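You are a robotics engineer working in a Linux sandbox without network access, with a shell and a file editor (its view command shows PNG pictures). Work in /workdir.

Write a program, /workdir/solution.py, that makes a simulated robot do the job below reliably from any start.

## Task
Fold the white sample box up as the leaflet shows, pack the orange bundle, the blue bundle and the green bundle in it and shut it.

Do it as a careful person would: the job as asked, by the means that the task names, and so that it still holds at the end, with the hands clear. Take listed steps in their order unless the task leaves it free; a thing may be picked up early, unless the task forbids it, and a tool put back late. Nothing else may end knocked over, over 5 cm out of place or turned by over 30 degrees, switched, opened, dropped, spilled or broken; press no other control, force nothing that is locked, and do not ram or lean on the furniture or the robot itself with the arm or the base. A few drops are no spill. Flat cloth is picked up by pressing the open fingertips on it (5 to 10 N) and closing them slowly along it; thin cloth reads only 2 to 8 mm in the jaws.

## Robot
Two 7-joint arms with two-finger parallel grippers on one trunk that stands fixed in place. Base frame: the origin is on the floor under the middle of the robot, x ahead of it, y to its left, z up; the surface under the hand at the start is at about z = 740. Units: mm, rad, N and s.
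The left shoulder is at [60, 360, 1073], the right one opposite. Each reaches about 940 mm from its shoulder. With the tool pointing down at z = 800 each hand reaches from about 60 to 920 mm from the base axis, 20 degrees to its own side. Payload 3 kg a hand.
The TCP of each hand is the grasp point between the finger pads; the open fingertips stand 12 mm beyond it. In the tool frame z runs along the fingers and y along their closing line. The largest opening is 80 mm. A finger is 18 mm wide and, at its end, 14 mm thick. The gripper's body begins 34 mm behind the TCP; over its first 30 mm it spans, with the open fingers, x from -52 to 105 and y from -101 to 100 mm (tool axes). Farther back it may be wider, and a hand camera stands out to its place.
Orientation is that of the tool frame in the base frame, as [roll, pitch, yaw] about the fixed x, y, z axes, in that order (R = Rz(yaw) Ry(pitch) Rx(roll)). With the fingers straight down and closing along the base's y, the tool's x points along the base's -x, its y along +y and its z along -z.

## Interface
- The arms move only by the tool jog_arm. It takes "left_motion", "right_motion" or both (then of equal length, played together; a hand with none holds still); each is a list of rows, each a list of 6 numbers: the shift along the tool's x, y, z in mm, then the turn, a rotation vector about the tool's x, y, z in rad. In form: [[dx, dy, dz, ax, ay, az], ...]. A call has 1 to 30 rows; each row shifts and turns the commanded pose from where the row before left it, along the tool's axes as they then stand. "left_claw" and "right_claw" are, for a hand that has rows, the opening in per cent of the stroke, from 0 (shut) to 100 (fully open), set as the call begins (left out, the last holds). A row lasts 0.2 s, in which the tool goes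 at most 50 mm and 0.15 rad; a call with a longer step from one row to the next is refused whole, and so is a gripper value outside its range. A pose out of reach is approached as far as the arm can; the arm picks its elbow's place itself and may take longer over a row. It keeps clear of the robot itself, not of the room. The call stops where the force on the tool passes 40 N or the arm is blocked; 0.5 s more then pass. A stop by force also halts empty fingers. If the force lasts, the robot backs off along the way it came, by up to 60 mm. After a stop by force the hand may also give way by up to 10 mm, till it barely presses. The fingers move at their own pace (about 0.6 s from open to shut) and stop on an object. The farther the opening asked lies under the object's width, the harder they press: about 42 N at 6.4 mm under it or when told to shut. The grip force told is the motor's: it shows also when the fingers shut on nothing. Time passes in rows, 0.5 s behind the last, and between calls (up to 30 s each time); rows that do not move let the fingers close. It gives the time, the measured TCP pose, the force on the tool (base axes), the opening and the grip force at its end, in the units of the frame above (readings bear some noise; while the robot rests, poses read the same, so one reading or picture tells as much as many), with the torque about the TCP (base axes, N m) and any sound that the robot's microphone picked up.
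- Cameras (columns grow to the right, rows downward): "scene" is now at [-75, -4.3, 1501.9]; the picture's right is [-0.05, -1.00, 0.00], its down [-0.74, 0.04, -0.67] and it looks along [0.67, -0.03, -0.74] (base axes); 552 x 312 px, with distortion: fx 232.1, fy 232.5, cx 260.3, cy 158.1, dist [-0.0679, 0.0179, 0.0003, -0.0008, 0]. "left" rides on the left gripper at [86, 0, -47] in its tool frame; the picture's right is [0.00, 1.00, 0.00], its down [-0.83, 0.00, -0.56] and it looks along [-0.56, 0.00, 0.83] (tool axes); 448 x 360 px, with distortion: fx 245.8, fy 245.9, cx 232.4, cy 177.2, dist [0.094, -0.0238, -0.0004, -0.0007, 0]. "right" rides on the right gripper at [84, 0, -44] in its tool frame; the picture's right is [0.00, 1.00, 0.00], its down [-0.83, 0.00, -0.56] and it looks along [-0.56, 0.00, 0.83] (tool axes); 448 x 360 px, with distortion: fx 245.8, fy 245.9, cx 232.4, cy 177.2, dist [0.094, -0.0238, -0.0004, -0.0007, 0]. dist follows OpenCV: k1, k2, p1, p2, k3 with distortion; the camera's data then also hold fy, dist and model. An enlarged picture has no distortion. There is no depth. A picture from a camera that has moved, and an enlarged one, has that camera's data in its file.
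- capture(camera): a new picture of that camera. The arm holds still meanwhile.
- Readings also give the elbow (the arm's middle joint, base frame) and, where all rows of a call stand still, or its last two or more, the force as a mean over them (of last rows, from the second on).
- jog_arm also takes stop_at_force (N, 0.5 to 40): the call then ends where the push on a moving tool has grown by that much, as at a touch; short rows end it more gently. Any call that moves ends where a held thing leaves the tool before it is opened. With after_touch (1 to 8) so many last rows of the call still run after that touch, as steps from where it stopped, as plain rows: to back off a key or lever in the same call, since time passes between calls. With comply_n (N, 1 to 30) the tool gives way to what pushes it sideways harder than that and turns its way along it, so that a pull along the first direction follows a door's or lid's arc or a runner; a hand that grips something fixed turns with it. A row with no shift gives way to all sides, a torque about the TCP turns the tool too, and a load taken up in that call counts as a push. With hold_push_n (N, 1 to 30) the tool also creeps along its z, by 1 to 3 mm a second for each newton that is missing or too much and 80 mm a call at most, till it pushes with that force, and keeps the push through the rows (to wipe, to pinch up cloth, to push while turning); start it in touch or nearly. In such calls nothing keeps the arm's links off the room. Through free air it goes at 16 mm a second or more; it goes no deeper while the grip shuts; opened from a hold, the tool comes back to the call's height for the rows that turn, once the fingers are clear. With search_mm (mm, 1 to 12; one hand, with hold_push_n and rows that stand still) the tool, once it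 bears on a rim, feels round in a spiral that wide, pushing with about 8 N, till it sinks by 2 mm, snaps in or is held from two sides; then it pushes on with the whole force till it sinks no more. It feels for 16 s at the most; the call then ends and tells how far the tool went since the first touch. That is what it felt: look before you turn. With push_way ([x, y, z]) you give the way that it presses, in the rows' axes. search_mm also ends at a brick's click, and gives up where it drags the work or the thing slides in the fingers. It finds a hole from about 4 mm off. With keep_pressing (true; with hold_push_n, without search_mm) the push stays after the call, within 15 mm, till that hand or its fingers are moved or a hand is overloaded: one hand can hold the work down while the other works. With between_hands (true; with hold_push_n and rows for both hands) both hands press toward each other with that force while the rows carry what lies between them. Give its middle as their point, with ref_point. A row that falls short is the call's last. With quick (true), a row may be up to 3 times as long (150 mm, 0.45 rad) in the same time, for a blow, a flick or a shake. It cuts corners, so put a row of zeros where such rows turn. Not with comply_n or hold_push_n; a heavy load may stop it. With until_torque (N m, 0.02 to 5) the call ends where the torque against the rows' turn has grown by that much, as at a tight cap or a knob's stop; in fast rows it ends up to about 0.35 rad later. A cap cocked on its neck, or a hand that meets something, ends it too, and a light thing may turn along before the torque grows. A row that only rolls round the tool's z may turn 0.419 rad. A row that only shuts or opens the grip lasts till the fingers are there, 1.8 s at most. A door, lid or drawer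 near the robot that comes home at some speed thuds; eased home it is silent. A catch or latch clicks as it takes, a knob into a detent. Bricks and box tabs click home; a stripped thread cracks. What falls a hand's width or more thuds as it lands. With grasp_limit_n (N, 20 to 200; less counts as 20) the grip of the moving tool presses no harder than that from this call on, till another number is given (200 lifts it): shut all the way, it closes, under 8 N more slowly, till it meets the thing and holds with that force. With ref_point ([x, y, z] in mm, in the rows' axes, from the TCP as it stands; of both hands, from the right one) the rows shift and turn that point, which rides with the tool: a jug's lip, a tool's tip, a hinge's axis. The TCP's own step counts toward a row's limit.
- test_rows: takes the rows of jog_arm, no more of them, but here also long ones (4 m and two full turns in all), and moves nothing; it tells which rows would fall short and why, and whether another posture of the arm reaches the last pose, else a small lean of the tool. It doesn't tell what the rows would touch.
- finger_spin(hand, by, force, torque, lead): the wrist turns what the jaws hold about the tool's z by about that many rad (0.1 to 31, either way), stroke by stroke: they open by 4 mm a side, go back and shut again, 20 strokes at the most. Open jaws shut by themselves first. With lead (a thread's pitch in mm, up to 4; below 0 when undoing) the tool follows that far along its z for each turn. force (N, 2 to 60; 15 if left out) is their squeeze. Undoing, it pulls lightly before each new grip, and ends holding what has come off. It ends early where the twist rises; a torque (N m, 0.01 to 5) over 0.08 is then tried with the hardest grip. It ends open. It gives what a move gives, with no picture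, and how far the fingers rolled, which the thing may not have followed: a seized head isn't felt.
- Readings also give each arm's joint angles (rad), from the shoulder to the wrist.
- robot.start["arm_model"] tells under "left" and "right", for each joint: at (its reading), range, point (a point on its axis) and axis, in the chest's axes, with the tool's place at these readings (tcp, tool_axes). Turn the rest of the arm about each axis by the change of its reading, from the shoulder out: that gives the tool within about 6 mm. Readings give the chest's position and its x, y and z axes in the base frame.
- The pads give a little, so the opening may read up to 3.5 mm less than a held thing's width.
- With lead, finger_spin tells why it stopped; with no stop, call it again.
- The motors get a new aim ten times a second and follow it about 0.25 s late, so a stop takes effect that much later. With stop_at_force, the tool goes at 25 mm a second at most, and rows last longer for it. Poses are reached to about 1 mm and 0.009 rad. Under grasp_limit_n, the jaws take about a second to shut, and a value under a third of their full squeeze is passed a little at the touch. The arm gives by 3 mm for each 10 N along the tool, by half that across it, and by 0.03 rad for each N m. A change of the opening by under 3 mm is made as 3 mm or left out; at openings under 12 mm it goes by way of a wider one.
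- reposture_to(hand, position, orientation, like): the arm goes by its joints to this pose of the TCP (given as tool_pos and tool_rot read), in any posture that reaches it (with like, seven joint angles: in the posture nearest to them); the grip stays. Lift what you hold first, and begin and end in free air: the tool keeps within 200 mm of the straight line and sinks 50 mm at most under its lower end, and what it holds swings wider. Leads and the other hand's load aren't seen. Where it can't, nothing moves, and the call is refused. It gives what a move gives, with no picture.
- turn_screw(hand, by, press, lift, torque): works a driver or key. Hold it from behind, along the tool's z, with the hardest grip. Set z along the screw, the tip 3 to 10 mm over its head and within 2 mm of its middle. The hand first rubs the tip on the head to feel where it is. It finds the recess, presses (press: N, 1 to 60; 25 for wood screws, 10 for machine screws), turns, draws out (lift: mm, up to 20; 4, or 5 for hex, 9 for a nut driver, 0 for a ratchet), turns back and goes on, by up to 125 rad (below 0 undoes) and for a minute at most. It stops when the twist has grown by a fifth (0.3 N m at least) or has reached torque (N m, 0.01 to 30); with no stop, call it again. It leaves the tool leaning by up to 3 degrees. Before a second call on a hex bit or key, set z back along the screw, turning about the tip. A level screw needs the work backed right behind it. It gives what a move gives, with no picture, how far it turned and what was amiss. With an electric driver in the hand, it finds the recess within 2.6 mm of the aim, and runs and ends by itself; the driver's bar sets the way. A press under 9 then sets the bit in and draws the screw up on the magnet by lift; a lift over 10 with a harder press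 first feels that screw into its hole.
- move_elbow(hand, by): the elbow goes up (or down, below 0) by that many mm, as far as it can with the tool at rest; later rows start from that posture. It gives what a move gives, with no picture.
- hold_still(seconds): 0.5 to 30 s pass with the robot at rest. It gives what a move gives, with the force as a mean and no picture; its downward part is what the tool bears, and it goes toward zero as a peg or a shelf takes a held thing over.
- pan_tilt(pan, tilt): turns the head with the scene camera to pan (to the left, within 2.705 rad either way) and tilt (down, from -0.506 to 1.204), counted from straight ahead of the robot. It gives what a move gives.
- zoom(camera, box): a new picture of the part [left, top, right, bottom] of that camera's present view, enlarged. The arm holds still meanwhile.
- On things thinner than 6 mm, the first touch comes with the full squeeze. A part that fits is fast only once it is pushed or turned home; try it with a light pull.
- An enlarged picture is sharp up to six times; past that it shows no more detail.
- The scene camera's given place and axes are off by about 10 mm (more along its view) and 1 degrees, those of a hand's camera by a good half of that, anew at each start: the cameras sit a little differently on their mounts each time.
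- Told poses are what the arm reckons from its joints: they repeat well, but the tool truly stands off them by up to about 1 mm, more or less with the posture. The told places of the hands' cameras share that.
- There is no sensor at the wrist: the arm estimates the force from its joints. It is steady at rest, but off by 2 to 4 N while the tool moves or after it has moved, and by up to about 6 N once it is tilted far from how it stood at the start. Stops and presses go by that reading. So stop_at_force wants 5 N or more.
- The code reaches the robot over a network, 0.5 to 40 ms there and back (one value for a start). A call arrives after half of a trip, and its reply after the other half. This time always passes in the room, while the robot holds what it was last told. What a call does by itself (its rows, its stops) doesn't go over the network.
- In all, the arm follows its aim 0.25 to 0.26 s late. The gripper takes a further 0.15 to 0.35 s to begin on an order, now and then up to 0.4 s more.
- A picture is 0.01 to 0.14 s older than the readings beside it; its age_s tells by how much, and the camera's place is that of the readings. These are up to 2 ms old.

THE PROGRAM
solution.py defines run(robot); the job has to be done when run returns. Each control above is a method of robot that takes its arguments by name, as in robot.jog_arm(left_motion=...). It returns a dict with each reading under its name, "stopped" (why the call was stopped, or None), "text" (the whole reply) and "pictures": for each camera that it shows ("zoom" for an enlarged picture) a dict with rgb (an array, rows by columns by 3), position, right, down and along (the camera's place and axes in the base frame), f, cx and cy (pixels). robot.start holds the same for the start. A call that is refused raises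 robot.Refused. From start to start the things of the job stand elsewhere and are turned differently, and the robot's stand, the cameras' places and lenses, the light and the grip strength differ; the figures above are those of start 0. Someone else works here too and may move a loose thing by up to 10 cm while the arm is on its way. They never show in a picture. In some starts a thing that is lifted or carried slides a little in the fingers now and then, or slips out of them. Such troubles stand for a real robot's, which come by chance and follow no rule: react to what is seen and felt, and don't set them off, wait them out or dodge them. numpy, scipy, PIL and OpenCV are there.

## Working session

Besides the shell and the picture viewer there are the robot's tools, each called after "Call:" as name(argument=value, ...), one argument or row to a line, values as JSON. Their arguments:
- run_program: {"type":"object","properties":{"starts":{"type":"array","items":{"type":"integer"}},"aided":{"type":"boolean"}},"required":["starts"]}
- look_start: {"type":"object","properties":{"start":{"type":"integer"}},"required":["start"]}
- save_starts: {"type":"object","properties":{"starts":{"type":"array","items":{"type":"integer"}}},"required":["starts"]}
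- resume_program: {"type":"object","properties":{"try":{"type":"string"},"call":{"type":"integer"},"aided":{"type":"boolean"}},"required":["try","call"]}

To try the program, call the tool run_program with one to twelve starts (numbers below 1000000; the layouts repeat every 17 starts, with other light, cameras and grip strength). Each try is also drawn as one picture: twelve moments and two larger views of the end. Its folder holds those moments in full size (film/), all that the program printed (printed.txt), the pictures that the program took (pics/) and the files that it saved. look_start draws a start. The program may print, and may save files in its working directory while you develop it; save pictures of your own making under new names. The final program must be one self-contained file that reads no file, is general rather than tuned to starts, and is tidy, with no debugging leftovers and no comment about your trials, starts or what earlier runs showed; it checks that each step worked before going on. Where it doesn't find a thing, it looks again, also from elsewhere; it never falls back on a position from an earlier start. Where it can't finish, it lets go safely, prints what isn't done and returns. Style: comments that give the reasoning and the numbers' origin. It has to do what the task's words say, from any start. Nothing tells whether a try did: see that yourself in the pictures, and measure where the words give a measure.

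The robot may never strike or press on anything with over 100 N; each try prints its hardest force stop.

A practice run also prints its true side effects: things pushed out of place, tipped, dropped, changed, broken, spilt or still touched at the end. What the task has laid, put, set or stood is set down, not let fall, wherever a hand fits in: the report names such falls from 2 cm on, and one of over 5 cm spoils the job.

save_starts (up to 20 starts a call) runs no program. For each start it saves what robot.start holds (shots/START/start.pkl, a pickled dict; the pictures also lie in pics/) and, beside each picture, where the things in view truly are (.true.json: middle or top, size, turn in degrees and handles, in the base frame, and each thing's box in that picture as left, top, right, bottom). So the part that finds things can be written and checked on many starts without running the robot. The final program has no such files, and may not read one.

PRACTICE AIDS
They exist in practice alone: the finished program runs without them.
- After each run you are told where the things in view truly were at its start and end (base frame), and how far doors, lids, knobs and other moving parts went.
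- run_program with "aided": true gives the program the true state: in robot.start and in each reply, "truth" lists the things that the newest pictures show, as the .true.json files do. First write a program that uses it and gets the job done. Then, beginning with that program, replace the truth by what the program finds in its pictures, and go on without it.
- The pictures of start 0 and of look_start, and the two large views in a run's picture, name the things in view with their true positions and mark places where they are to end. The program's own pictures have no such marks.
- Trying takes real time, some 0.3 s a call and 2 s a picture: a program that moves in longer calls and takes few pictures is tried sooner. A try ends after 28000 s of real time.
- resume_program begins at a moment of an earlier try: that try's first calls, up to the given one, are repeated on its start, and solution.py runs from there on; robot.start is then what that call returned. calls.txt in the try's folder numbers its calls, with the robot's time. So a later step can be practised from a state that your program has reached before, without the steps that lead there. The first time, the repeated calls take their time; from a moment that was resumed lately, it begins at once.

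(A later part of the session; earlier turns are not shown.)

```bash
    global calibrate; calibrate=lambda shots,p:(p,j.fix,1); j.scene=type('S',(),{'correct':lambda s,f:0})()
    j.arms.home(); f.reset(); out={}
    for n in('calibrated','fold_sides','fold_ears','fold_front','fold_lid_flaps','pack','shut'):
        getattr(j,n)(); out[n]=(f.clr,max(f.short.values()),f.lim,f.low,f.q4); r=f.report()
        if verbose: print(i,'%-14s'%n,r[:-9],j.box.round())
    return out,j,f
if __name__=='__main__':
    for i in map(int,sys.argv[1:]): sim(i)
E
time python3 off.py 0 2 5 13
```

```text
0 calibrated     arms 139 nub/black | short 0 0 | low 261 rbody | q4min 1.30 | lim 0.51 r4 | xmax 838  [571. -52.   0.]
0 fold_sides     arms  24 body/black | short 0 0 | low 43 rbody | q4min 1.87 | lim 0.52 r4 | xmax 679  [526. -56.   0.]
0 fold_ears      arms  50 nub/nub | short 0 0 | low 46 lbody | q4min 1.24 | lim 0.42 l2 | xmax 812  [526. -61.   0.]
0 fold_front     arms  19 bulge/bulge | short 0 424 | low -75 rbody | q4min 1.45 | lim 0.00 r1 | xmax 749  [526. -61.   0.]
0 fold_lid_flaps arms  18 black/body | short 0 0 | low 27 rcam | q4min 0.84 | lim 0.26 r2 | xmax 926  [526. -61.   0.]
0 pack           arms 258 l6/black | short 0 0 | low 48 lbody | q4min 1.53 | lim 0.58 l4 | xmax 775  [526. -61.   0.]
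0 shut           arms  28 nub/l6 | short 0 0 | low 24 rnub | q4min 1.15 | lim 0.08 l7 | xmax 861  [526. -61.   0.]
2 calibrated     arms 140 nub/black | short 0 0 | low 261 lbody | q4min 0.89 | lim 0.38 r4 | xmax 838  [ 660. -161.  182.]
While making room: there is no free place for the blue bundle
While making room: there is no free place for the blue bundle
While making room: there is no free place for the blue bundle
While making room: there is no free place for the blue bundle
While making room: there is no free place for the blue bundle
While making room: there is no free place for the blue bundleTraceback (most recent call last):
  File "/workdir/off.py", line 39, in <module>
    for i in map(int,sys.argv[1:]): sim(i)
                                    ~~~^^^
  File "/workdir/off.py", line 35, in sim
    getattr(j,n)(); out[n]=(f.clr,max(f.short.values()),f.lim,f.low,f.q4); r=f.report()
    ~~~~~~~~~~~~^^
  File "<string>", line 341, in fold_sides
  File "<string>", line 280, in arrange
  File "<string>", line 201, in clear
Trouble: could not get the bundles out of the way

real	0m18.217s
user	0m17.154s
sys	0m0.537s
```

```bash
cd /workdir && wc -l src/*.py *.py && cat mk.sh
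```

```text
    57 src/dev.py
    90 src/p1.py
   340 src/p2.py
   197 src/p3.py
   638 src/p4.py
    29 boxmodel.py
     8 chk.py
    17 exp.py
    40 exp_scoop.py
    86 fake.py
    95 lib0.py
    12 mont.py
    39 off.py
    19 ortho.py
   112 solution.py
    78 st.py
    57 st2.py
    51 st3.py
    83 st_old.py
    10 t.py
    12 t1.py
     5 t2.py
    17 vt.py
  2092 total
cd /workdir; cat src/p[1-4].py src/dev.py $1 > solution.py; python3 -m pyflakes solution.py 2>/dev/null | head; python3 -c "import ast;ast.parse(open('solution.py').read())"
```

```bash
cd /workdir && cat src/p1.py src/p2.py
```

```text
"""Fold the white sample box, pack the three bundles in it and shut it.

Lengths are in mm, angles in degrees.  The box frame has its origin on the table under the
middle of the box's floor, with u toward the lid, v to the left of that and z up.  A hand is
named by the sign of its side: +1 is the left one, -1 the right one.
"""
import contextlib
import itertools
import re

import cv2
import numpy as np
from scipy.optimize import least_squares
from scipy.spatial.transform import Rotation

X, Y, Z = np.eye(3)
TABLE = 740.0


class Trouble(Exception):
    """A step did not go as it should."""


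def vec(*parts):
    return np.array(parts, float)


def sin(angle):
    return np.sin(np.radians(angle))


def cos(angle):
    return np.cos(np.radians(angle))


def heading(angle):
    return vec(cos(angle), sin(angle))


def turn(axis, angle):
    return Rotation.from_rotvec(np.radians(angle) * np.asarray(axis, float)).as_matrix()


def wrap(angle, period=360):
    return (angle + period / 2) % period - period / 2


def place(pose, points):
    """Points given in the frame of a thing that lies at (x, y, yaw), in the base frame."""
    return np.asarray(points, float) @ turn(Z, pose[2]).T + vec(pose[0], pose[1], TABLE)


# ---------------------------------------------------------------- the box and the bundles

# The die-cut as measured on rectified pictures of the flat blank.  The card is 3 mm thick
# and folds about its middle layer.
HALF = 1.5
FLOOR_U, FLOOR_V = 61.4, 126.3
WALL = 53.1
EAR_U, SIDE_V, WING_V = 58.5, 179.5, 166.8
LID_U, LID_V, TUCK_U, END_U = 114.5, 122.3, 227.5, 272.7
MIDDLE = vec(50, 0, 0)
BUNDLE = vec(222, 44, 16)


def both_sides(outline):
    return outline + [(u, -v) for u, v in outline[::-1]]


# Name: (parent, a point of the crease, its axis such that a positive angle folds up, outline).
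PANELS = {
    "floor": (None, None, None, both_sides([(-FLOOR_U, FLOOR_V), (FLOOR_U, FLOOR_V)])),
    "front wall": ("floor", (-FLOOR_U, 0), Y, both_sides([(-114.3, 127.5), (-FLOOR_U, 127.5)])),
    "wall top": ("front wall", (-114.3, 0), Y, both_sides([(-121.3, 123.6), (-114.3, 123.6)])),
    "inner wall": ("wall top", (-121.3, 0), Y, both_sides(
        [(-172.4, 52.5), (-175.4, 54), (-175.4, 85.5), (-172.4, 87), (-172.4, 120.8),
         (-121.3, 123.6)])),
    "back wall": ("floor", (FLOOR_U, 0), -Y, both_sides([(FLOOR_U, FLOOR_V), (LID_U, FLOOR_V)])),
    "lid": ("back wall", (LID_U, 0), -Y, both_sides([(LID_U, LID_V), (TUCK_U, LID_V)])),
    "tuck": ("lid", (TUCK_U, 0), -Y, both_sides([(TUCK_U, 117.5), (END_U, 105.7)])),
}
for _s in (1, -1):
    PANELS["side", _s] = ("floor", (0, _s * FLOOR_V), _s * X, [
        (u, _s * v) for u, v in ((-EAR_U, FLOOR_V), (EAR_U, FLOOR_V), (EAR_U, SIDE_V), (-EAR_U, SIDE_V))])
    PANELS["wing", _s] = ("lid", (0, _s * LID_V), _s * X, [
        (u, _s * v) for u, v in ((121, LID_V), (221.7, LID_V), (203.5, WING_V), (170.5, WING_V),
                                 (151.5, 157.2), (137.5, 148), (127.5, 138.5), (122.3, 130))])
    for _e in (1, -1):
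        PANELS["ear", _s, _e] = (("side", _s), (_e * EAR_U, 0), -_e * Y, [
            (_e * u, _s * v) for u, v in ((EAR_U, 129), (118.3, 129), (118.3, 167.5), (98.3, 177.5), (EAR_U, 177.5))])


def outline_edges(outline, spacing, z=0):
    """Edge samples along a closed outline, clear of its corners.

    A sample is three points: one on the edge, one 1 mm outward and one 1 mm along it.
    """
    corners = np.array([(*corner, z) for corner in outline], float)
    following = np.roll(corners, -1, 0)
    up = np.sign(np.cross(corners, following)[:, 2].sum()) * Z
    edges = []
    for a, b in zip(corners, following):
        length = np.linalg.norm(b - a)
        along = (b - a) / length
        for distance in np.linspace(0, length, int(length / spacing) + 2)[1:-1]:
            point = a + distance * along
            edges.append([point, point + np.cross(along, up), point + along])
    return np.array(edges)


def flat_map():
    """For each square millimetre of the flat blank, the number of its panel (0 outside)."""
    labels = np.zeros((600, 600), np.uint8)
    for number, panel in enumerate(PANELS.values(), 1):
        cv2.fillPoly(labels, [np.int32(np.round(np.array(panel[3]) + 300))], number)
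    return labels


FLAT_MAP = flat_map()
RIMS = {name: outline_edges(panel[3], 5) for name, panel in PANELS.items()}


def panel_at(points):
    u, v = np.clip(points[:, :2] + 300.5, 0, 599).astype(int).T
    return FLAT_MAP[v, u]


def panel_frames(folds):
    """For each panel, the (rotation, shift) from the flat blank to the folded box."""
    frames = {"floor": (np.eye(3), HALF * Z)}
    for name, (parent, point, axis, _) in PANELS.items():
        if parent:
            rotation, shift = frames[parent]
            fold, point = turn(axis, folds.get(name, 0)), vec(*point, 0)
            frames[name] = rotation @ fold, shift + rotation @ (point - fold @ point)
    return frames


def first_hit(frames, eye, points):
    """How far behind each point its sight line first meets card (below 0: in front of it)."""
    distance = np.linalg.norm(points - eye, axis=1)
    nearest = np.full(len(points), np.inf)
    for number, name in enumerate(PANELS, 1):
        rotation, shift = frames[name]
        start, ways = (eye - shift) @ rotation, (points - eye) @ rotation / distance[:, None]
        slope = np.copysign(np.maximum(np.abs(ways[:, 2]), 1e-6), ways[:, 2])
        reach = (np.copysign(HALF, start[2]) - start[2]) / slope
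        met = (panel_at(start + reach[:, None] * ways) == number) & (reach > 0)
        nearest[met] = np.minimum(nearest, reach)[met]
    return nearest - distance


def box_edges(folds, eye, names=PANELS, inner=False):
    """The edges where white faces end against the table, as seen from the eye (box frame).

    With inner, edges in front of other panels count too where their cut side shows, as that
    is dark brown.
    """
    frames = panel_frames(folds)
    edges, cut = [], []
    for name in names:
        rotation, shift = frames[name]
        rim = RIMS[name]
        outward = rim[:, 1] - rim[:, 0]
        sight = (eye - shift) @ rotation - rim[:, 0]
        sight /= np.linalg.norm(sight, axis=1)[:, None]
        shows = np.abs(sight[:, 2]) > 0.08
        face = rim + (HALF * np.sign(sight[:, 2:]) * Z)[:, None]
        edges.append((face @ rotation.T + shift)[shows])
        free = panel_at(rim[:, 0] + 1.5 * outward) == 0
        cut.append((free & (np.sum(sight * outward, 1) > 0.3))[shows])
    edges, cut = np.concatenate(edges), np.concatenate(cut)
    points, outward = edges[:, 0], edges[:, 1] - edges[:, 0]
    own, near, far = first_hit(frames, eye, np.vstack([points + d * outward for d in (-2, 2.5, 6)])).reshape(3, -1)
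    return edges[(own > -2) & ((np.isinf(near) & np.isinf(far)) | (cut & inner))]


# ---------------------------------------------------------------- pictures

class View:
    """A picture and its camera.  fix corrects the camera's told place: a small turn (rad)
    and a shift, both in the camera's own axes."""

    def __init__(self, picture, fix=np.zeros(6)):
        self.rgb = np.asarray(picture["rgb"], np.float32)
        # The weakest of the three colours tells white card from wood, mat and print alike.
        self.white = cv2.GaussianBlur(self.rgb.min(2), (0, 0), 0.6)
        self.told_axes = np.array([picture["right"], picture["down"], picture["along"]], float)
        self.told_eye = np.array(picture["position"], float)
        self.focal = vec(picture["f"], picture.get("fy", picture["f"]))
        self.centre = vec(picture["cx"], picture["cy"])
        self.lens = np.array(picture.get("dist", np.zeros(5)), float)
        self.correct(fix)

    def correct(self, fix):
        self.axes = Rotation.from_rotvec(fix[:3]).as_matrix() @ self.told_axes
        self.eye = self.told_eye + fix[3:] @ self.told_axes

    def eye_in(self, pose):
        return (self.eye - vec(pose[0], pose[1], TABLE)) @ turn(Z, pose[2])

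    def project(self, points):
        ray = (points - self.eye) @ self.axes.T
        depth = np.maximum(ray[..., 2], 1)
        x, y = np.clip(ray[..., 0] / depth, -1.6, 1.6), np.clip(ray[..., 1] / depth, -1.6, 1.6)
        k1, k2, p1, p2, k3 = self.lens
        r2 = x * x + y * y
        radial = 1 + r2 * (k1 + r2 * (k2 + r2 * k3))
        bent = np.stack([x * radial + 2 * p1 * x * y + p2 * (r2 + 2 * x * x),
                         y * radial + 2 * p2 * x * y + p1 * (r2 + 2 * y * y)], -1)
        return bent * self.focal + self.centre

    def shows(self, pixels):
        return np.all((pixels >= 1) & (pixels <= vec(*self.white.shape[::-1]) - 2), -1)

    def sample(self, image, pixels):
        pixels = pixels.astype(np.float32)
        return cv2.remap(image, pixels[..., 0], pixels[..., 1], cv2.INTER_LINEAR,
                         borderMode=cv2.BORDER_REPLICATE)

    def from_above(self, image, xs, ys, z=0):
        """The image laid flat on a level plane, rows along x and columns along y."""
        pixels = self.project(np.stack(np.broadcast_arrays(xs[:, None], ys, TABLE + z), -1))
        return self.sample(image, pixels), self.shows(pixels)

    def steps(self, edges, window, image=None):
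        """The strongest step from bright to dark across each edge, within window px.

        Gives the pixels found, the edges' normals in the picture and each step's height as
        a share of its bright side.
        """
        image = self.white if image is None else image
        pixels, normals = edge_normals(self.project(edges))
        offsets = np.arange(-window - 1.5, window + 1.6, 0.5)
        lines = pixels[:, None] + offsets[:, None] * normals[:, None]
        along = (normals[:, ::-1] * [-1, 1])[:, None]
        profile = np.mean([self.sample(image, lines + d * along) for d in (-1, 0, 1)], 0)
        drop = profile[:, :-4] - profile[:, 4:]
        rows, best = np.arange(len(drop)), drop[:, 1:-1].argmax(1) + 1
        before, peak, after = (drop[rows, best + k] for k in (-1, 0, 1))
        fine = np.clip((after - before) / np.maximum(4 * peak - 2 * before - 2 * after, 1e-3), -1, 1)
        found = pixels + (offsets[best + 2] + 0.5 * fine)[:, None] * normals
        return found, normals, peak / (profile[rows, best] + 10) * self.shows(found)

    def contrast(self, edges):
        """How clearly the picture darkens right at each edge, from 0 to 1."""
        pixels, normals = edge_normals(self.project(edges))
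        inside, outside = self.sample(self.white, np.stack([pixels - normals, pixels + normals]))
        return np.clip((inside - outside) / (inside + 10) / 0.35, -0.3, 1)


def edge_normals(edges):
    """Points and outward unit normals of edge samples that were brought into a plane."""
    along = edges[:, 2, :2] - edges[:, 0, :2]
    normals = along[:, ::-1] * [1, -1] / (np.linalg.norm(along, axis=1)[:, None] + 1e-9)
    return edges[:, 0, :2], normals * np.sign(np.sum(normals * (edges[:, 1] - edges[:, 0])[:, :2], 1))[:, None]


# A true edge loses a third or more of its brightness within 2 px; grain and creases lose a tenth.
CLEAR_STEP = 0.16


def search(view, image, edges, centre, reach, yaws, step=4):
    """The poses near centre at which the edges best meet drops in the image, best first."""
    span, margin = int(reach / step), int(np.abs(edges).max() * 2 / step) + 2
    grid = step * np.arange(-span - margin, span + margin + 1)
    top, shown = view.from_above(cv2.GaussianBlur(image, (0, 0), 0.7), centre[0] + grid, centre[1] + grid)
    slope_x, slope_y = np.gradient(cv2.GaussianBlur(np.log(top + 15), (0, 0), 1.1))
    # Clipping makes the score count edges met instead of favouring a few harsh ones.
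    drops = [np.clip(-slope_x * cos(a) - slope_y * sin(a), -0.05, 0.1) * shown for a in np.arange(0, 360, 15)]
    results = []
    for yaw in yaws:
        rays = place((*centre[:2], yaw), edges) - view.eye
        points, normals = edge_normals(view.eye + rays * (TABLE - view.eye[2]) / rays[..., 2:])
        cells = np.clip(np.round((points - centre[:2]) / step).astype(int) + margin, 0, 2 * margin)
        ways = np.round(np.degrees(np.arctan2(normals[:, 1], normals[:, 0])) / 15).astype(int) % 24
        score = sum(drops[way][i:i + 2 * span + 1, j:j + 2 * span + 1] for (i, j), way in zip(cells, ways))
        i, j = np.unravel_index(score.argmax(), score.shape)
        results.append((score[i, j], vec(centre[0] + step * (i - span), centre[1] + step * (j - span), yaw)))
    return [pose for _, pose in sorted(results, key=lambda result: -result[0])]


def fit_pose(view, edges, pose, windows=(5, 3, 2, 2), image=None):
    """Refine a pose on the steps in the picture; also gives the share of edges that agree."""
    start = np.array(pose, float)
    for window in windows:
        found, normals, height = view.steps(place(pose, edges), window, image)
        clear = height > CLEAR_STEP

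        def misses(guess):
            return np.sum((view.project(place(guess, edges[:, 0])) - found) * normals, 1)

        # The slight pull toward the start keeps what the picture doesn't show.
        pose = least_squares(lambda guess: np.r_[misses(guess)[clear], 0.03 * (guess - start)],
                             pose, loss="cauchy", f_scale=window / 4).x
    return pose, np.mean(clear & (np.abs(misses(pose)) < 1.2))


def find_box(view, folds, centre, reach, yaws):
    """The box's pose near centre and the share of its outline that the picture confirms."""
    results = []
    for yaw_group in np.array_split(yaws, 1 + len(yaws) // 16):
        edges = box_edges(folds, view.eye_in((*centre[:2], yaw_group.mean())))
        pose = search(view, view.white, edges[::3], centre, reach, yaw_group)[0]
        results.append(fit_pose(view, box_edges(folds, view.eye_in(pose)), pose))
    return max(results, key=lambda result: result[1])


def calibrate(shots, pose):
    """Find the flat blank's true pose and every camera's fix from (camera, view) pairs.

    The cameras are told wrong by some 10 mm, but the arms' own poses are good.  A hand
    camera's error turns with the hand while the blank stays, so pictures from several sides
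    tell the two apart; the blank in turn is the target that sets the scene camera right.
    Also gives the share of edges that agree in the worst picture.
    """
    cameras = sorted({camera for camera, _ in shots})
    told_error = vec(0.015, 0.015, 0.015, 8, 8, 8)
    seen_at = [find_box(view, {}, pose, 60, pose[2] + np.arange(-4.0, 4.1, 2))[0] for _, view in shots]
    guess = np.r_[pose, np.zeros(7 * len(cameras))]

    def misses(guess):
        for (camera, view), (points, found, normals) in zip(shots, matches):
            own = guess[3:].reshape(-1, 7)[cameras.index(camera)]
            view.correct(own[:6] * told_error)
            # The last number of a camera is how far, in px, white bleeds past its edge.
            yield np.sum((view.project(place(guess[:3], points)) - found) * normals, 1) + 0.3 * own[6]

    for window in (6, 4, 2, 2):
        matches, counts = [], []
        for (_, view), seen in zip(shots, seen_at):
            edges = box_edges({}, view.eye_in(seen))
            found, normals, height = view.steps(place(seen, edges), window)
            clear = height > CLEAR_STEP
            matches.append((edges[clear, 0], found[clear], normals[clear]))
            counts.append(len(edges))
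        guess = least_squares(lambda guess: np.concatenate([*misses(guess), guess[3:]]), guess,
                              loss="soft_l1" if window == 6 else "cauchy", f_scale=window / 4).x
        agree = min(np.sum(np.abs(miss) < 1.2) / count for miss, count in zip(misses(guess), counts))
        seen_at = [guess[:3]] * len(shots)
    return guess[:3], dict(zip(cameras, guess[3:].reshape(-1, 7)[:, :6] * told_error)), agree


def fit_folds(view, pose, folds, *choices):
    """Measure fold angles by trying them; a choice is (names, angles to try for all of them).

    Gives the folds that fit best and how clearly those panels' edges show there (0 to 1).
    """
    names = [name for group, _ in choices for name in group]
    results = []
    for angles in itertools.product(*(angles for _, angles in choices)):
        tried = {**folds, **{name: angle for (group, _), angle in zip(choices, angles) for name in group}}
        edges = box_edges(tried, view.eye_in(pose), names, inner=True)
        clearness = view.contrast(place(pose, edges)).sum() / (len(edges) + 4) if len(edges) else 0
        results.append((tried, clearness))
    return max(results, key=lambda result: result[1])


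def rectangle(u0, u1, half_width):
    return both_sides([(u0, half_width), (u1, half_width)])


def inward(edges):
    """The same edges for a shape that is darker than what lies round it."""
    return np.stack([edges[:, 0], 2 * edges[:, 0] - edges[:, 1], edges[:, 2]], 1)


# The top of a bundle, measured on rectified pictures: white, with two coloured fields that
# the paper band parts.
FIELDS = np.concatenate([outline_edges(rectangle(*ends, 18.8), 4, BUNDLE[2])
                         for ends in ((-91, -44.5), (-14.5, 103.5))])
BUNDLE_RIM = outline_edges(rectangle(-111, 111, 22), 4, BUNDLE[2])


def balanced(view, white):
    """The picture's three colours without the camera's cast; white is the card's colour."""
    return cv2.split(cv2.GaussianBlur(view.rgb, (0, 0), 0.7) * np.float32(white.mean() / white) + 8)


def colourfulness(view, colour, white):
    """An image that is bright where the picture has a bundle's colour."""
    red, green, blue = balanced(view, white)
    ratio = {"orange": np.minimum(red / green, green / blue),
             "blue": blue / np.maximum(red, green),
             "green": green / np.maximum(red, blue)}[colour]
    return 100 * np.clip(ratio, 1, 2) ** 2


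def find_bundle(view, colour, white, centre, reach, yaws, height=0):
    """A bundle's pose with its underside at that height, and the share of edges that agree."""
    image = colourfulness(view, colour, white)
    fields, rim = FIELDS + height * Z, BUNDLE_RIM + height * Z
    results = []
    for pose in search(view, image, fields[::2], centre, reach, yaws, 3)[:4]:
        pose, coloured = fit_pose(view, fields, pose, (4, 2), image)
        pose, bordered = fit_pose(view, np.concatenate([inward(fields), rim]), pose, (2, 1.5))
        results.append((pose, coloured * bordered))
    pose, share = max(results, key=lambda result: result[1])
    return pose, np.sqrt(share)


# The work mat is this deep, and the table's front edge lies this far before it.
MAT_DEPTH, MAT_MARGIN = 460, 32


def find_mat(view, white, centre):
    """The pose of the middle of the mat's front edge and its half width, or None.

    The mat is what lies round centre as far as the first strips of bare wood.
    """
    red, green, blue = balanced(view, white)
    orange = cv2.dilate(np.uint8(red > 1.55 * green), np.ones((5, 5), np.uint8))
    wood = np.float32((red > 1.1 * green) & (red > 1.4 * blue) & (orange == 0))
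    outward = np.arange(100.0, 480, 2)

    def onset(pose, way, across):
        """Going out along way, how much wood begins at each distance."""
        points = outward[:, None, None] * way + across[:, None] * np.cross(Z, way)
        share = view.sample(wood, view.project(place(pose, points))).mean(1)
        return np.r_[0, 0, share[4:] - share[:-4], 0, 0]

    fronts = {yaw: onset((*centre[:2], yaw), -X, np.arange(-300.0, 300, 5)) for yaw in np.arange(-15, 15.1, 0.5)}
    yaw = max(fronts, key=lambda yaw: fronts[yaw].max())
    front = place((*centre[:2], yaw), -outward[fronts[yaw].argmax()] * X)
    middle = (*place((*front[:2], yaw), MAT_DEPTH / 2 * X)[:2], yaw)
    sides = [onset(middle, way, np.arange(-200.0, 200, 5)) > 0.2 for way in (Y, -Y)]
    if fronts[yaw].max() < 0.2 or not all(side.any() for side in sides):
        return None
    left, right = (outward[side.argmax()] + 2 for side in sides)
    return vec(*place((*front[:2], yaw), (left - right) / 2 * Y)[:2], yaw), (left + right) / 2
```

```bash
cd /workdir && cat src/p3.py src/dev.py
```

```text
# ---------------------------------------------------------------- the arms

NAME = {1: "left", -1: "right"}
# Fingers straight down and closing along y, with the hand's camera toward the robot.
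DOWN = np.diag([-1.0, 1, -1])
# The fingertips stand this far beyond the TCP; a finger is this thick at its end.
TIP, FINGER = 12, 13.5
# Where a hand waits: out of the scene camera's sight of the mat.  The joints (the same for
# both, as the arms are mirrored) put the elbow outward, since the forearms meet otherwise.
HOME, HOME_JOINTS = vec(500, 420, 1000), [-1.88, 0.88, 1.85, 2.44, -0.91, 1.22, -1.04]
# With the tool upright a hand gets 797 mm from the axis of its shoulder.
SHOULDER, REACH = vec(60, 360), 780


def across(hand, lean=0, tilt=0):
    """Tool axes with the jaws closing along x and the camera on the hand's own side.

    lean tips the hand back toward the robot, tilt out to its own side.
    """
    return turn(Y, -lean) @ turn(X, -hand * tilt) @ turn(Z, -90 * hand) @ DOWN


def on_finger(hand, ahead, up=0):
    """For a hand held across, the point ahead of the jaws' middle and up from the tips."""
    return vec(0, hand * ahead, TIP - up)


def shifted(pose, by):
    return pose[0] + by, pose[1]


def reaches(hand, points):
    return np.linalg.norm(points[..., :2] - SHOULDER * [1, hand], axis=-1) < REACH


class Arms:
    """Moves the tools through poses, each a (position, axes) of the TCP in the base frame."""

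    def __init__(self, robot):
        self.robot, self.reply, self.heard = robot, robot.start, ""
        self.aim = {hand: self.pose(hand) for hand in NAME}

    def call(self, control, **arguments):
        try:
            reply = getattr(self.robot, control)(**arguments)
        except self.robot.Refused as refusal:
            raise Trouble(f"{control} was refused: {refusal}") from refusal
        if "left_tool_pos" in reply:
            self.reply = reply
        self.heard += reply.get("heard") or ""
        return reply

    def reading(self, hand, what):
        return np.array(self.reply[f"{NAME[hand]}_{what}"], float)

    def pose(self, hand):
        return self.reading(hand, "tool_pos"), Rotation.from_euler("xyz", self.reading(hand, "tool_rot")).as_matrix()

    def lag(self, hand):
        """How far the tool is from its aim; the arm gives, so this also tells of a contact."""
        return self.pose(hand)[0] - self.aim[hand][0]

    def wait(self, seconds):
        self.call("hold_still", seconds=seconds)

    def move(self, paths, jaws=None, step=30, swing=8, still=0, carrying=False, **options):
        """Take each hand through its list of poses, by at most step mm and swing degrees a row.

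        jaws gives openings in mm, still adds rows at rest.  Tells whether a touch that was
        asked for ended the move; any other stop or a pose not reached is trouble.
        """
        rows = self.rows(paths, step, swing, still)
        claws = {f"{NAME[hand]}_claw": opening / 0.8 for hand, opening in (jaws or {}).items()}
        while rows:
            motions = {f"{NAME[hand]}_motion": [] for hand in paths}
            for row in rows[:30]:
                for hand, (position, axes) in row.items():
                    last_position, last_axes = self.aim[hand]
                    spin = Rotation.from_matrix(last_axes.T @ axes).as_rotvec()
                    motions[f"{NAME[hand]}_motion"].append(np.r_[(position - last_position) @ last_axes, spin].tolist())
                    self.aim[hand] = position, axes
            reply = self.call("jog_arm", **motions, **claws, **options)
            stop = reply["stopped"] or "".join(f"{key}: {reply[key]}" for key in reply if "out of reach" in key)
            if not stop:
                rows, claws = rows[30:], {}
                continue
            self.aim.update({hand: self.pose(hand) for hand in paths})
            if "held thing" in stop and not carrying:
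                # Card that only lay between the jaws has come clear of them; go on.
                rest = rows[min(int(re.search(r"row (\d+)", stop)[1]), len(rows) - 1):]
                rows, claws = self.rows({hand: [row[hand] for row in rest] for hand in paths}, step, swing, 0), {}
            elif "stop_at_force" in options and "grown" in stop:
                return True
            else:
                raise Trouble(stop)
        return False

    def rows(self, paths, step, swing, still):
        """The poses between, one {hand: pose} a row; the hands pass their poses together."""
        rows, here = [], {hand: self.aim[hand] for hand in paths}
        for index in range(max(map(len, paths.values()))):
            goal = {hand: path[min(index, len(path) - 1)] for hand, path in paths.items()}
            shift = {hand: goal[hand][0] - here[hand][0] for hand in paths}
            spin = {hand: Rotation.from_matrix(here[hand][1].T @ goal[hand][1]).as_rotvec() for hand in paths}
            count = int(max(max(np.linalg.norm(shift[hand]) / step, np.degrees(np.linalg.norm(spin[hand])) / swing)
                            for hand in paths) - 1e-6) + 1
            rows += [{hand: (here[hand][0] + share * shift[hand],
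                             here[hand][1] @ Rotation.from_rotvec(share * spin[hand]).as_matrix()) for hand in paths}
                     for share in np.arange(1, count + 1) / count]
            here = goal
        return rows + [here] * still

    def fly(self, paths, jaws=None, **options):
        """A quick move through free air, put right if the robot's aim has drifted from ours."""
        self.move(paths, jaws, step=48, **options)
        adrift = [hand for hand in paths if np.linalg.norm(self.lag(hand)) > 2]
        if adrift:
            self.aim.update({hand: self.pose(hand) for hand in adrift})
            self.move({hand: paths[hand][-1:] for hand in adrift}, **options)

    def grip(self, hand, opening, **options):
        """Work the jaws on the spot and give the opening that they come to."""
        self.move({hand: [self.aim[hand]]}, {hand: opening}, still=4, **options)
        return float(self.reading(hand, "opening"))

    def back_off(self, hand, by):
        """Leave a contact.  A press or a hold moves the robot's aim, so ours is taken anew."""
        self.aim[hand] = self.pose(hand)
        self.move({hand: [shifted(self.aim[hand], by)]}, still=1)
        self.aim[hand] = self.pose(hand)

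    def let_go(self):
        """From any state, free the fingers and draw them out the way they point."""
        for hand in NAME:
            self.aim[hand] = self.pose(hand)
            if self.aim[hand][0][2] < TABLE + 230:
                with contextlib.suppress(Trouble):
                    self.grip(hand, min(80, self.reading(hand, "opening") + 16), grasp_limit_n=200)
                    self.back_off(hand, -70 * self.aim[hand][1][:, 2])
                    self.back_off(hand, 60 * Z)

    def home(self):
        goals = {hand: (HOME * [1, hand, 1], across(hand)) for hand in NAME}
        with contextlib.suppress(Trouble):
            self.fly({hand: [goal] for hand, goal in goals.items()})
        for hand, (position, axes) in goals.items():
            if np.abs(self.reading(hand, "joint angles") - HOME_JOINTS).max() > 0.2:
                self.call("reposture_to", hand=NAME[hand], position=position.tolist(), like=HOME_JOINTS,
                          orientation=Rotation.from_matrix(axes).as_euler("xyz").tolist())
                self.aim[hand] = self.pose(hand)


# ---------------------------------------------------------------- room on the table

# A patch is (u from, u to, v from, v to).  A claim is a pose with patches in its frame.
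BUNDLE_POINTS = np.array([(u, v, 0) for u in np.linspace(-111, 111, 19) for v in (-22, 0, 22)])
BUNDLE_PATCH, GRIP_PATCH = (-111, 111, -22, 22), (-12, 12, -42, 42)


def footprint(folds):
    """The patches that the box's panels cover."""
    patches = []
    for name, (rotation, shift) in panel_frames(folds).items():
        u, v, _ = (np.array([(*corner, 0) for corner in PANELS[name][3]]) @ rotation.T + shift).T
        patches.append((u.min(), u.max(), v.min(), v.max()))
    return patches


def finger_patch(side, u, edge):
    """What the shut fingers take up when they come down beside a flap's edge."""
    return (u - 11, u + 11, *sorted((side * edge, side * (edge + 6 + 2 * FINGER))))


def gap(points, claims):
    """The least distance from each set of points (the last axis but one) to the claims."""
    least = np.inf
    for pose, patches in claims:
        local = (points[..., :2] - pose[:2]) @ turn(Z, pose[2])[:2, :2]
        for u0, u1, v0, v1 in patches:
            beyond = np.maximum(np.maximum(vec(u0, v0) - local, local - vec(u1, v1)), 0)
            least = np.minimum(least, np.hypot(beyond[..., 0], beyond[..., 1]).min(-1))
    return least


def slide_path(start, goal):
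    """Box poses from start to goal.  It turns about its middle, where it needs least room,
    and is in place after the first 45 degrees of a long turn."""
    angle = wrap(goal[2] - start[2])
    first, last = place(start, MIDDLE), place(goal, MIDDLE)
    poses = []
    for share in np.linspace(0, 1, 5 + int(abs(angle) / 8)):
        yaw = start[2] + share * angle
        middle = first + (last - first) * min(1, share * max(1, abs(angle) / 45))
        poses.append(vec(*(middle - turn(Z, yaw) @ MIDDLE)[:2], yaw))
    return poses


# ---- development trace (not part of the final program)
import sys, pickle, traceback
np.set_printoptions(precision=1,suppress=True,linewidth=200)
_lf=open('log.txt','w')
def LOG(*a): print(*a,file=_lf,flush=True)
def print(*a,_p=print,**k):
    _p(*a,**k)
    if 'file' not in k: LOG('PRINT',*a)
_SH={'right front ear':'RF','right back ear':'RB','left front ear':'LF','left back ear':'LB','right side':'RS','left side':'LS','front wall':'FW','wall top':'WT','inner wall':'IW','back wall':'BW','lid':'LID','lid flap':'TK','right lid wing':'RW','left lid wing':'LW'}
_T={}; _N=[0]; _J=[None]; _BASE=0
def _where():
    st=[f for f in traceback.extract_stack()[:-2] if f.name not in('go','fly','move','call','grip','back_off','wait','attempt','run','<lambda>','action','done','_w','_call','<listcomp>','<module>') and 'solution' in f.filename]
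    return '%s:%d'%(st[-1].name,st[-1].lineno) if st else '?'
def _call(self,control,_o=Arms.call,**kw):
    r=_o(self,control,**kw); _N[0]+=1; ch=[]
    for t in r.get('truth') or []:
        n=t['name']
        if n=='white sample box': k,v='box',(*map(int,t['centre'][:2]),int(t['yaw']+90),t['tilt'])
        elif n[17:] in _SH and 'now' in t: k,v=_SH[n[17:]],round(t['now'],1)
        elif n.endswith('bundle') and 'goal' not in n: k,v=n[:2],(*map(int,t['centre']),int(t['yaw']),t['tilt'])
        else: continue
        if k not in _T or (abs(_T[k]-v)>.45 if not isinstance(v,tuple) else _T[k]!=v): _T[k]=v; ch.append('%s=%s'%(k,str(v).replace(' ','')))
    if control in('capture','zoom') and not ch: return r
    s=''
    for h in NAME:
        if NAME[h]+'_motion' in kw: s+=' %s F%s d%s o%.1f'%(NAME[h][0],self.reading(h,'wrist_force').round().astype(int),self.lag(h),self.reading(h,'opening'))
    LOG('#%d t%.0f %s%s'%(_N[0],self.reply['time_s'],_where(),s if control=='jog_arm' else ' '+control),*ch,*(['STOP',r['stopped'][:140]] if r.get('stopped') else []),*(['HEARD',r['heard']] if r.get('heard') else []),*['SHORT '+k[:5]+r[k] for k in r if 'out of reach' in k])
    return r
Arms.call=_call
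def _trace(name,fmt):
    o=globals()[name]
    def _w(*a,**k):
        r=o(*a,**k); LOG('  SEE',_where(),name,fmt(r,a)); return r
    globals()[name]=_w
_trace('find_box',lambda r,a:'%s %.2f'%r)
_trace('calibrate',lambda r,a:'%s %.2f'%(r[0],r[2]))
_trace('find_mat',lambda r,a:r)
_trace('find_bundle',lambda r,a:'%s %s %.2f'%(a[1],*r))
_trace('fit_folds',lambda r,a:'%s %.2f'%([(g[0],float(r[0][g[0]])) for g,_ in a[3:]],r[1]))
def _fp(*a,_o=fit_pose,**k):
    r=_o(*a,**k)
    if sys._getframe(1).f_code.co_name in('look_at_box','confirm_box'): LOG('  SEE',_where(),'box %s %.2f'%r,'true',_T.get('box'))
    return r
fit_pose=_fp
def _mark(name):
    o=getattr(Job,name)
    def _w(self,*a,**k):
        LOG('STAGE',name,'call',_N[0],'STATE',repr({k:(v.round(2).tolist() if isinstance(v,np.ndarray) else {q:np.round(w,5).tolist() for q,w in v.items()} if isinstance(v,dict) else float(v) if isinstance(v,np.floating) else v) for k,v in vars(self).items() if k not in('arms','scene')}))
        return o(self,*a,**k)
    setattr(Job,name,_w)
for _n in('fold_sides','fold_ears','fold_front','fold_lid_flaps','pack','shut'): _mark(_n)
def resume(robot,state,call):
    j=Job(robot); _N[0]=call
    for k,v in state.items(): setattr(j,k,np.array(v) if k in('box','mat','white') else {q:np.array(w) if k!='folds' else w for q,w in v.items()} if isinstance(v,dict) else v)
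    j.scene=j.picture('scene'); return j
```

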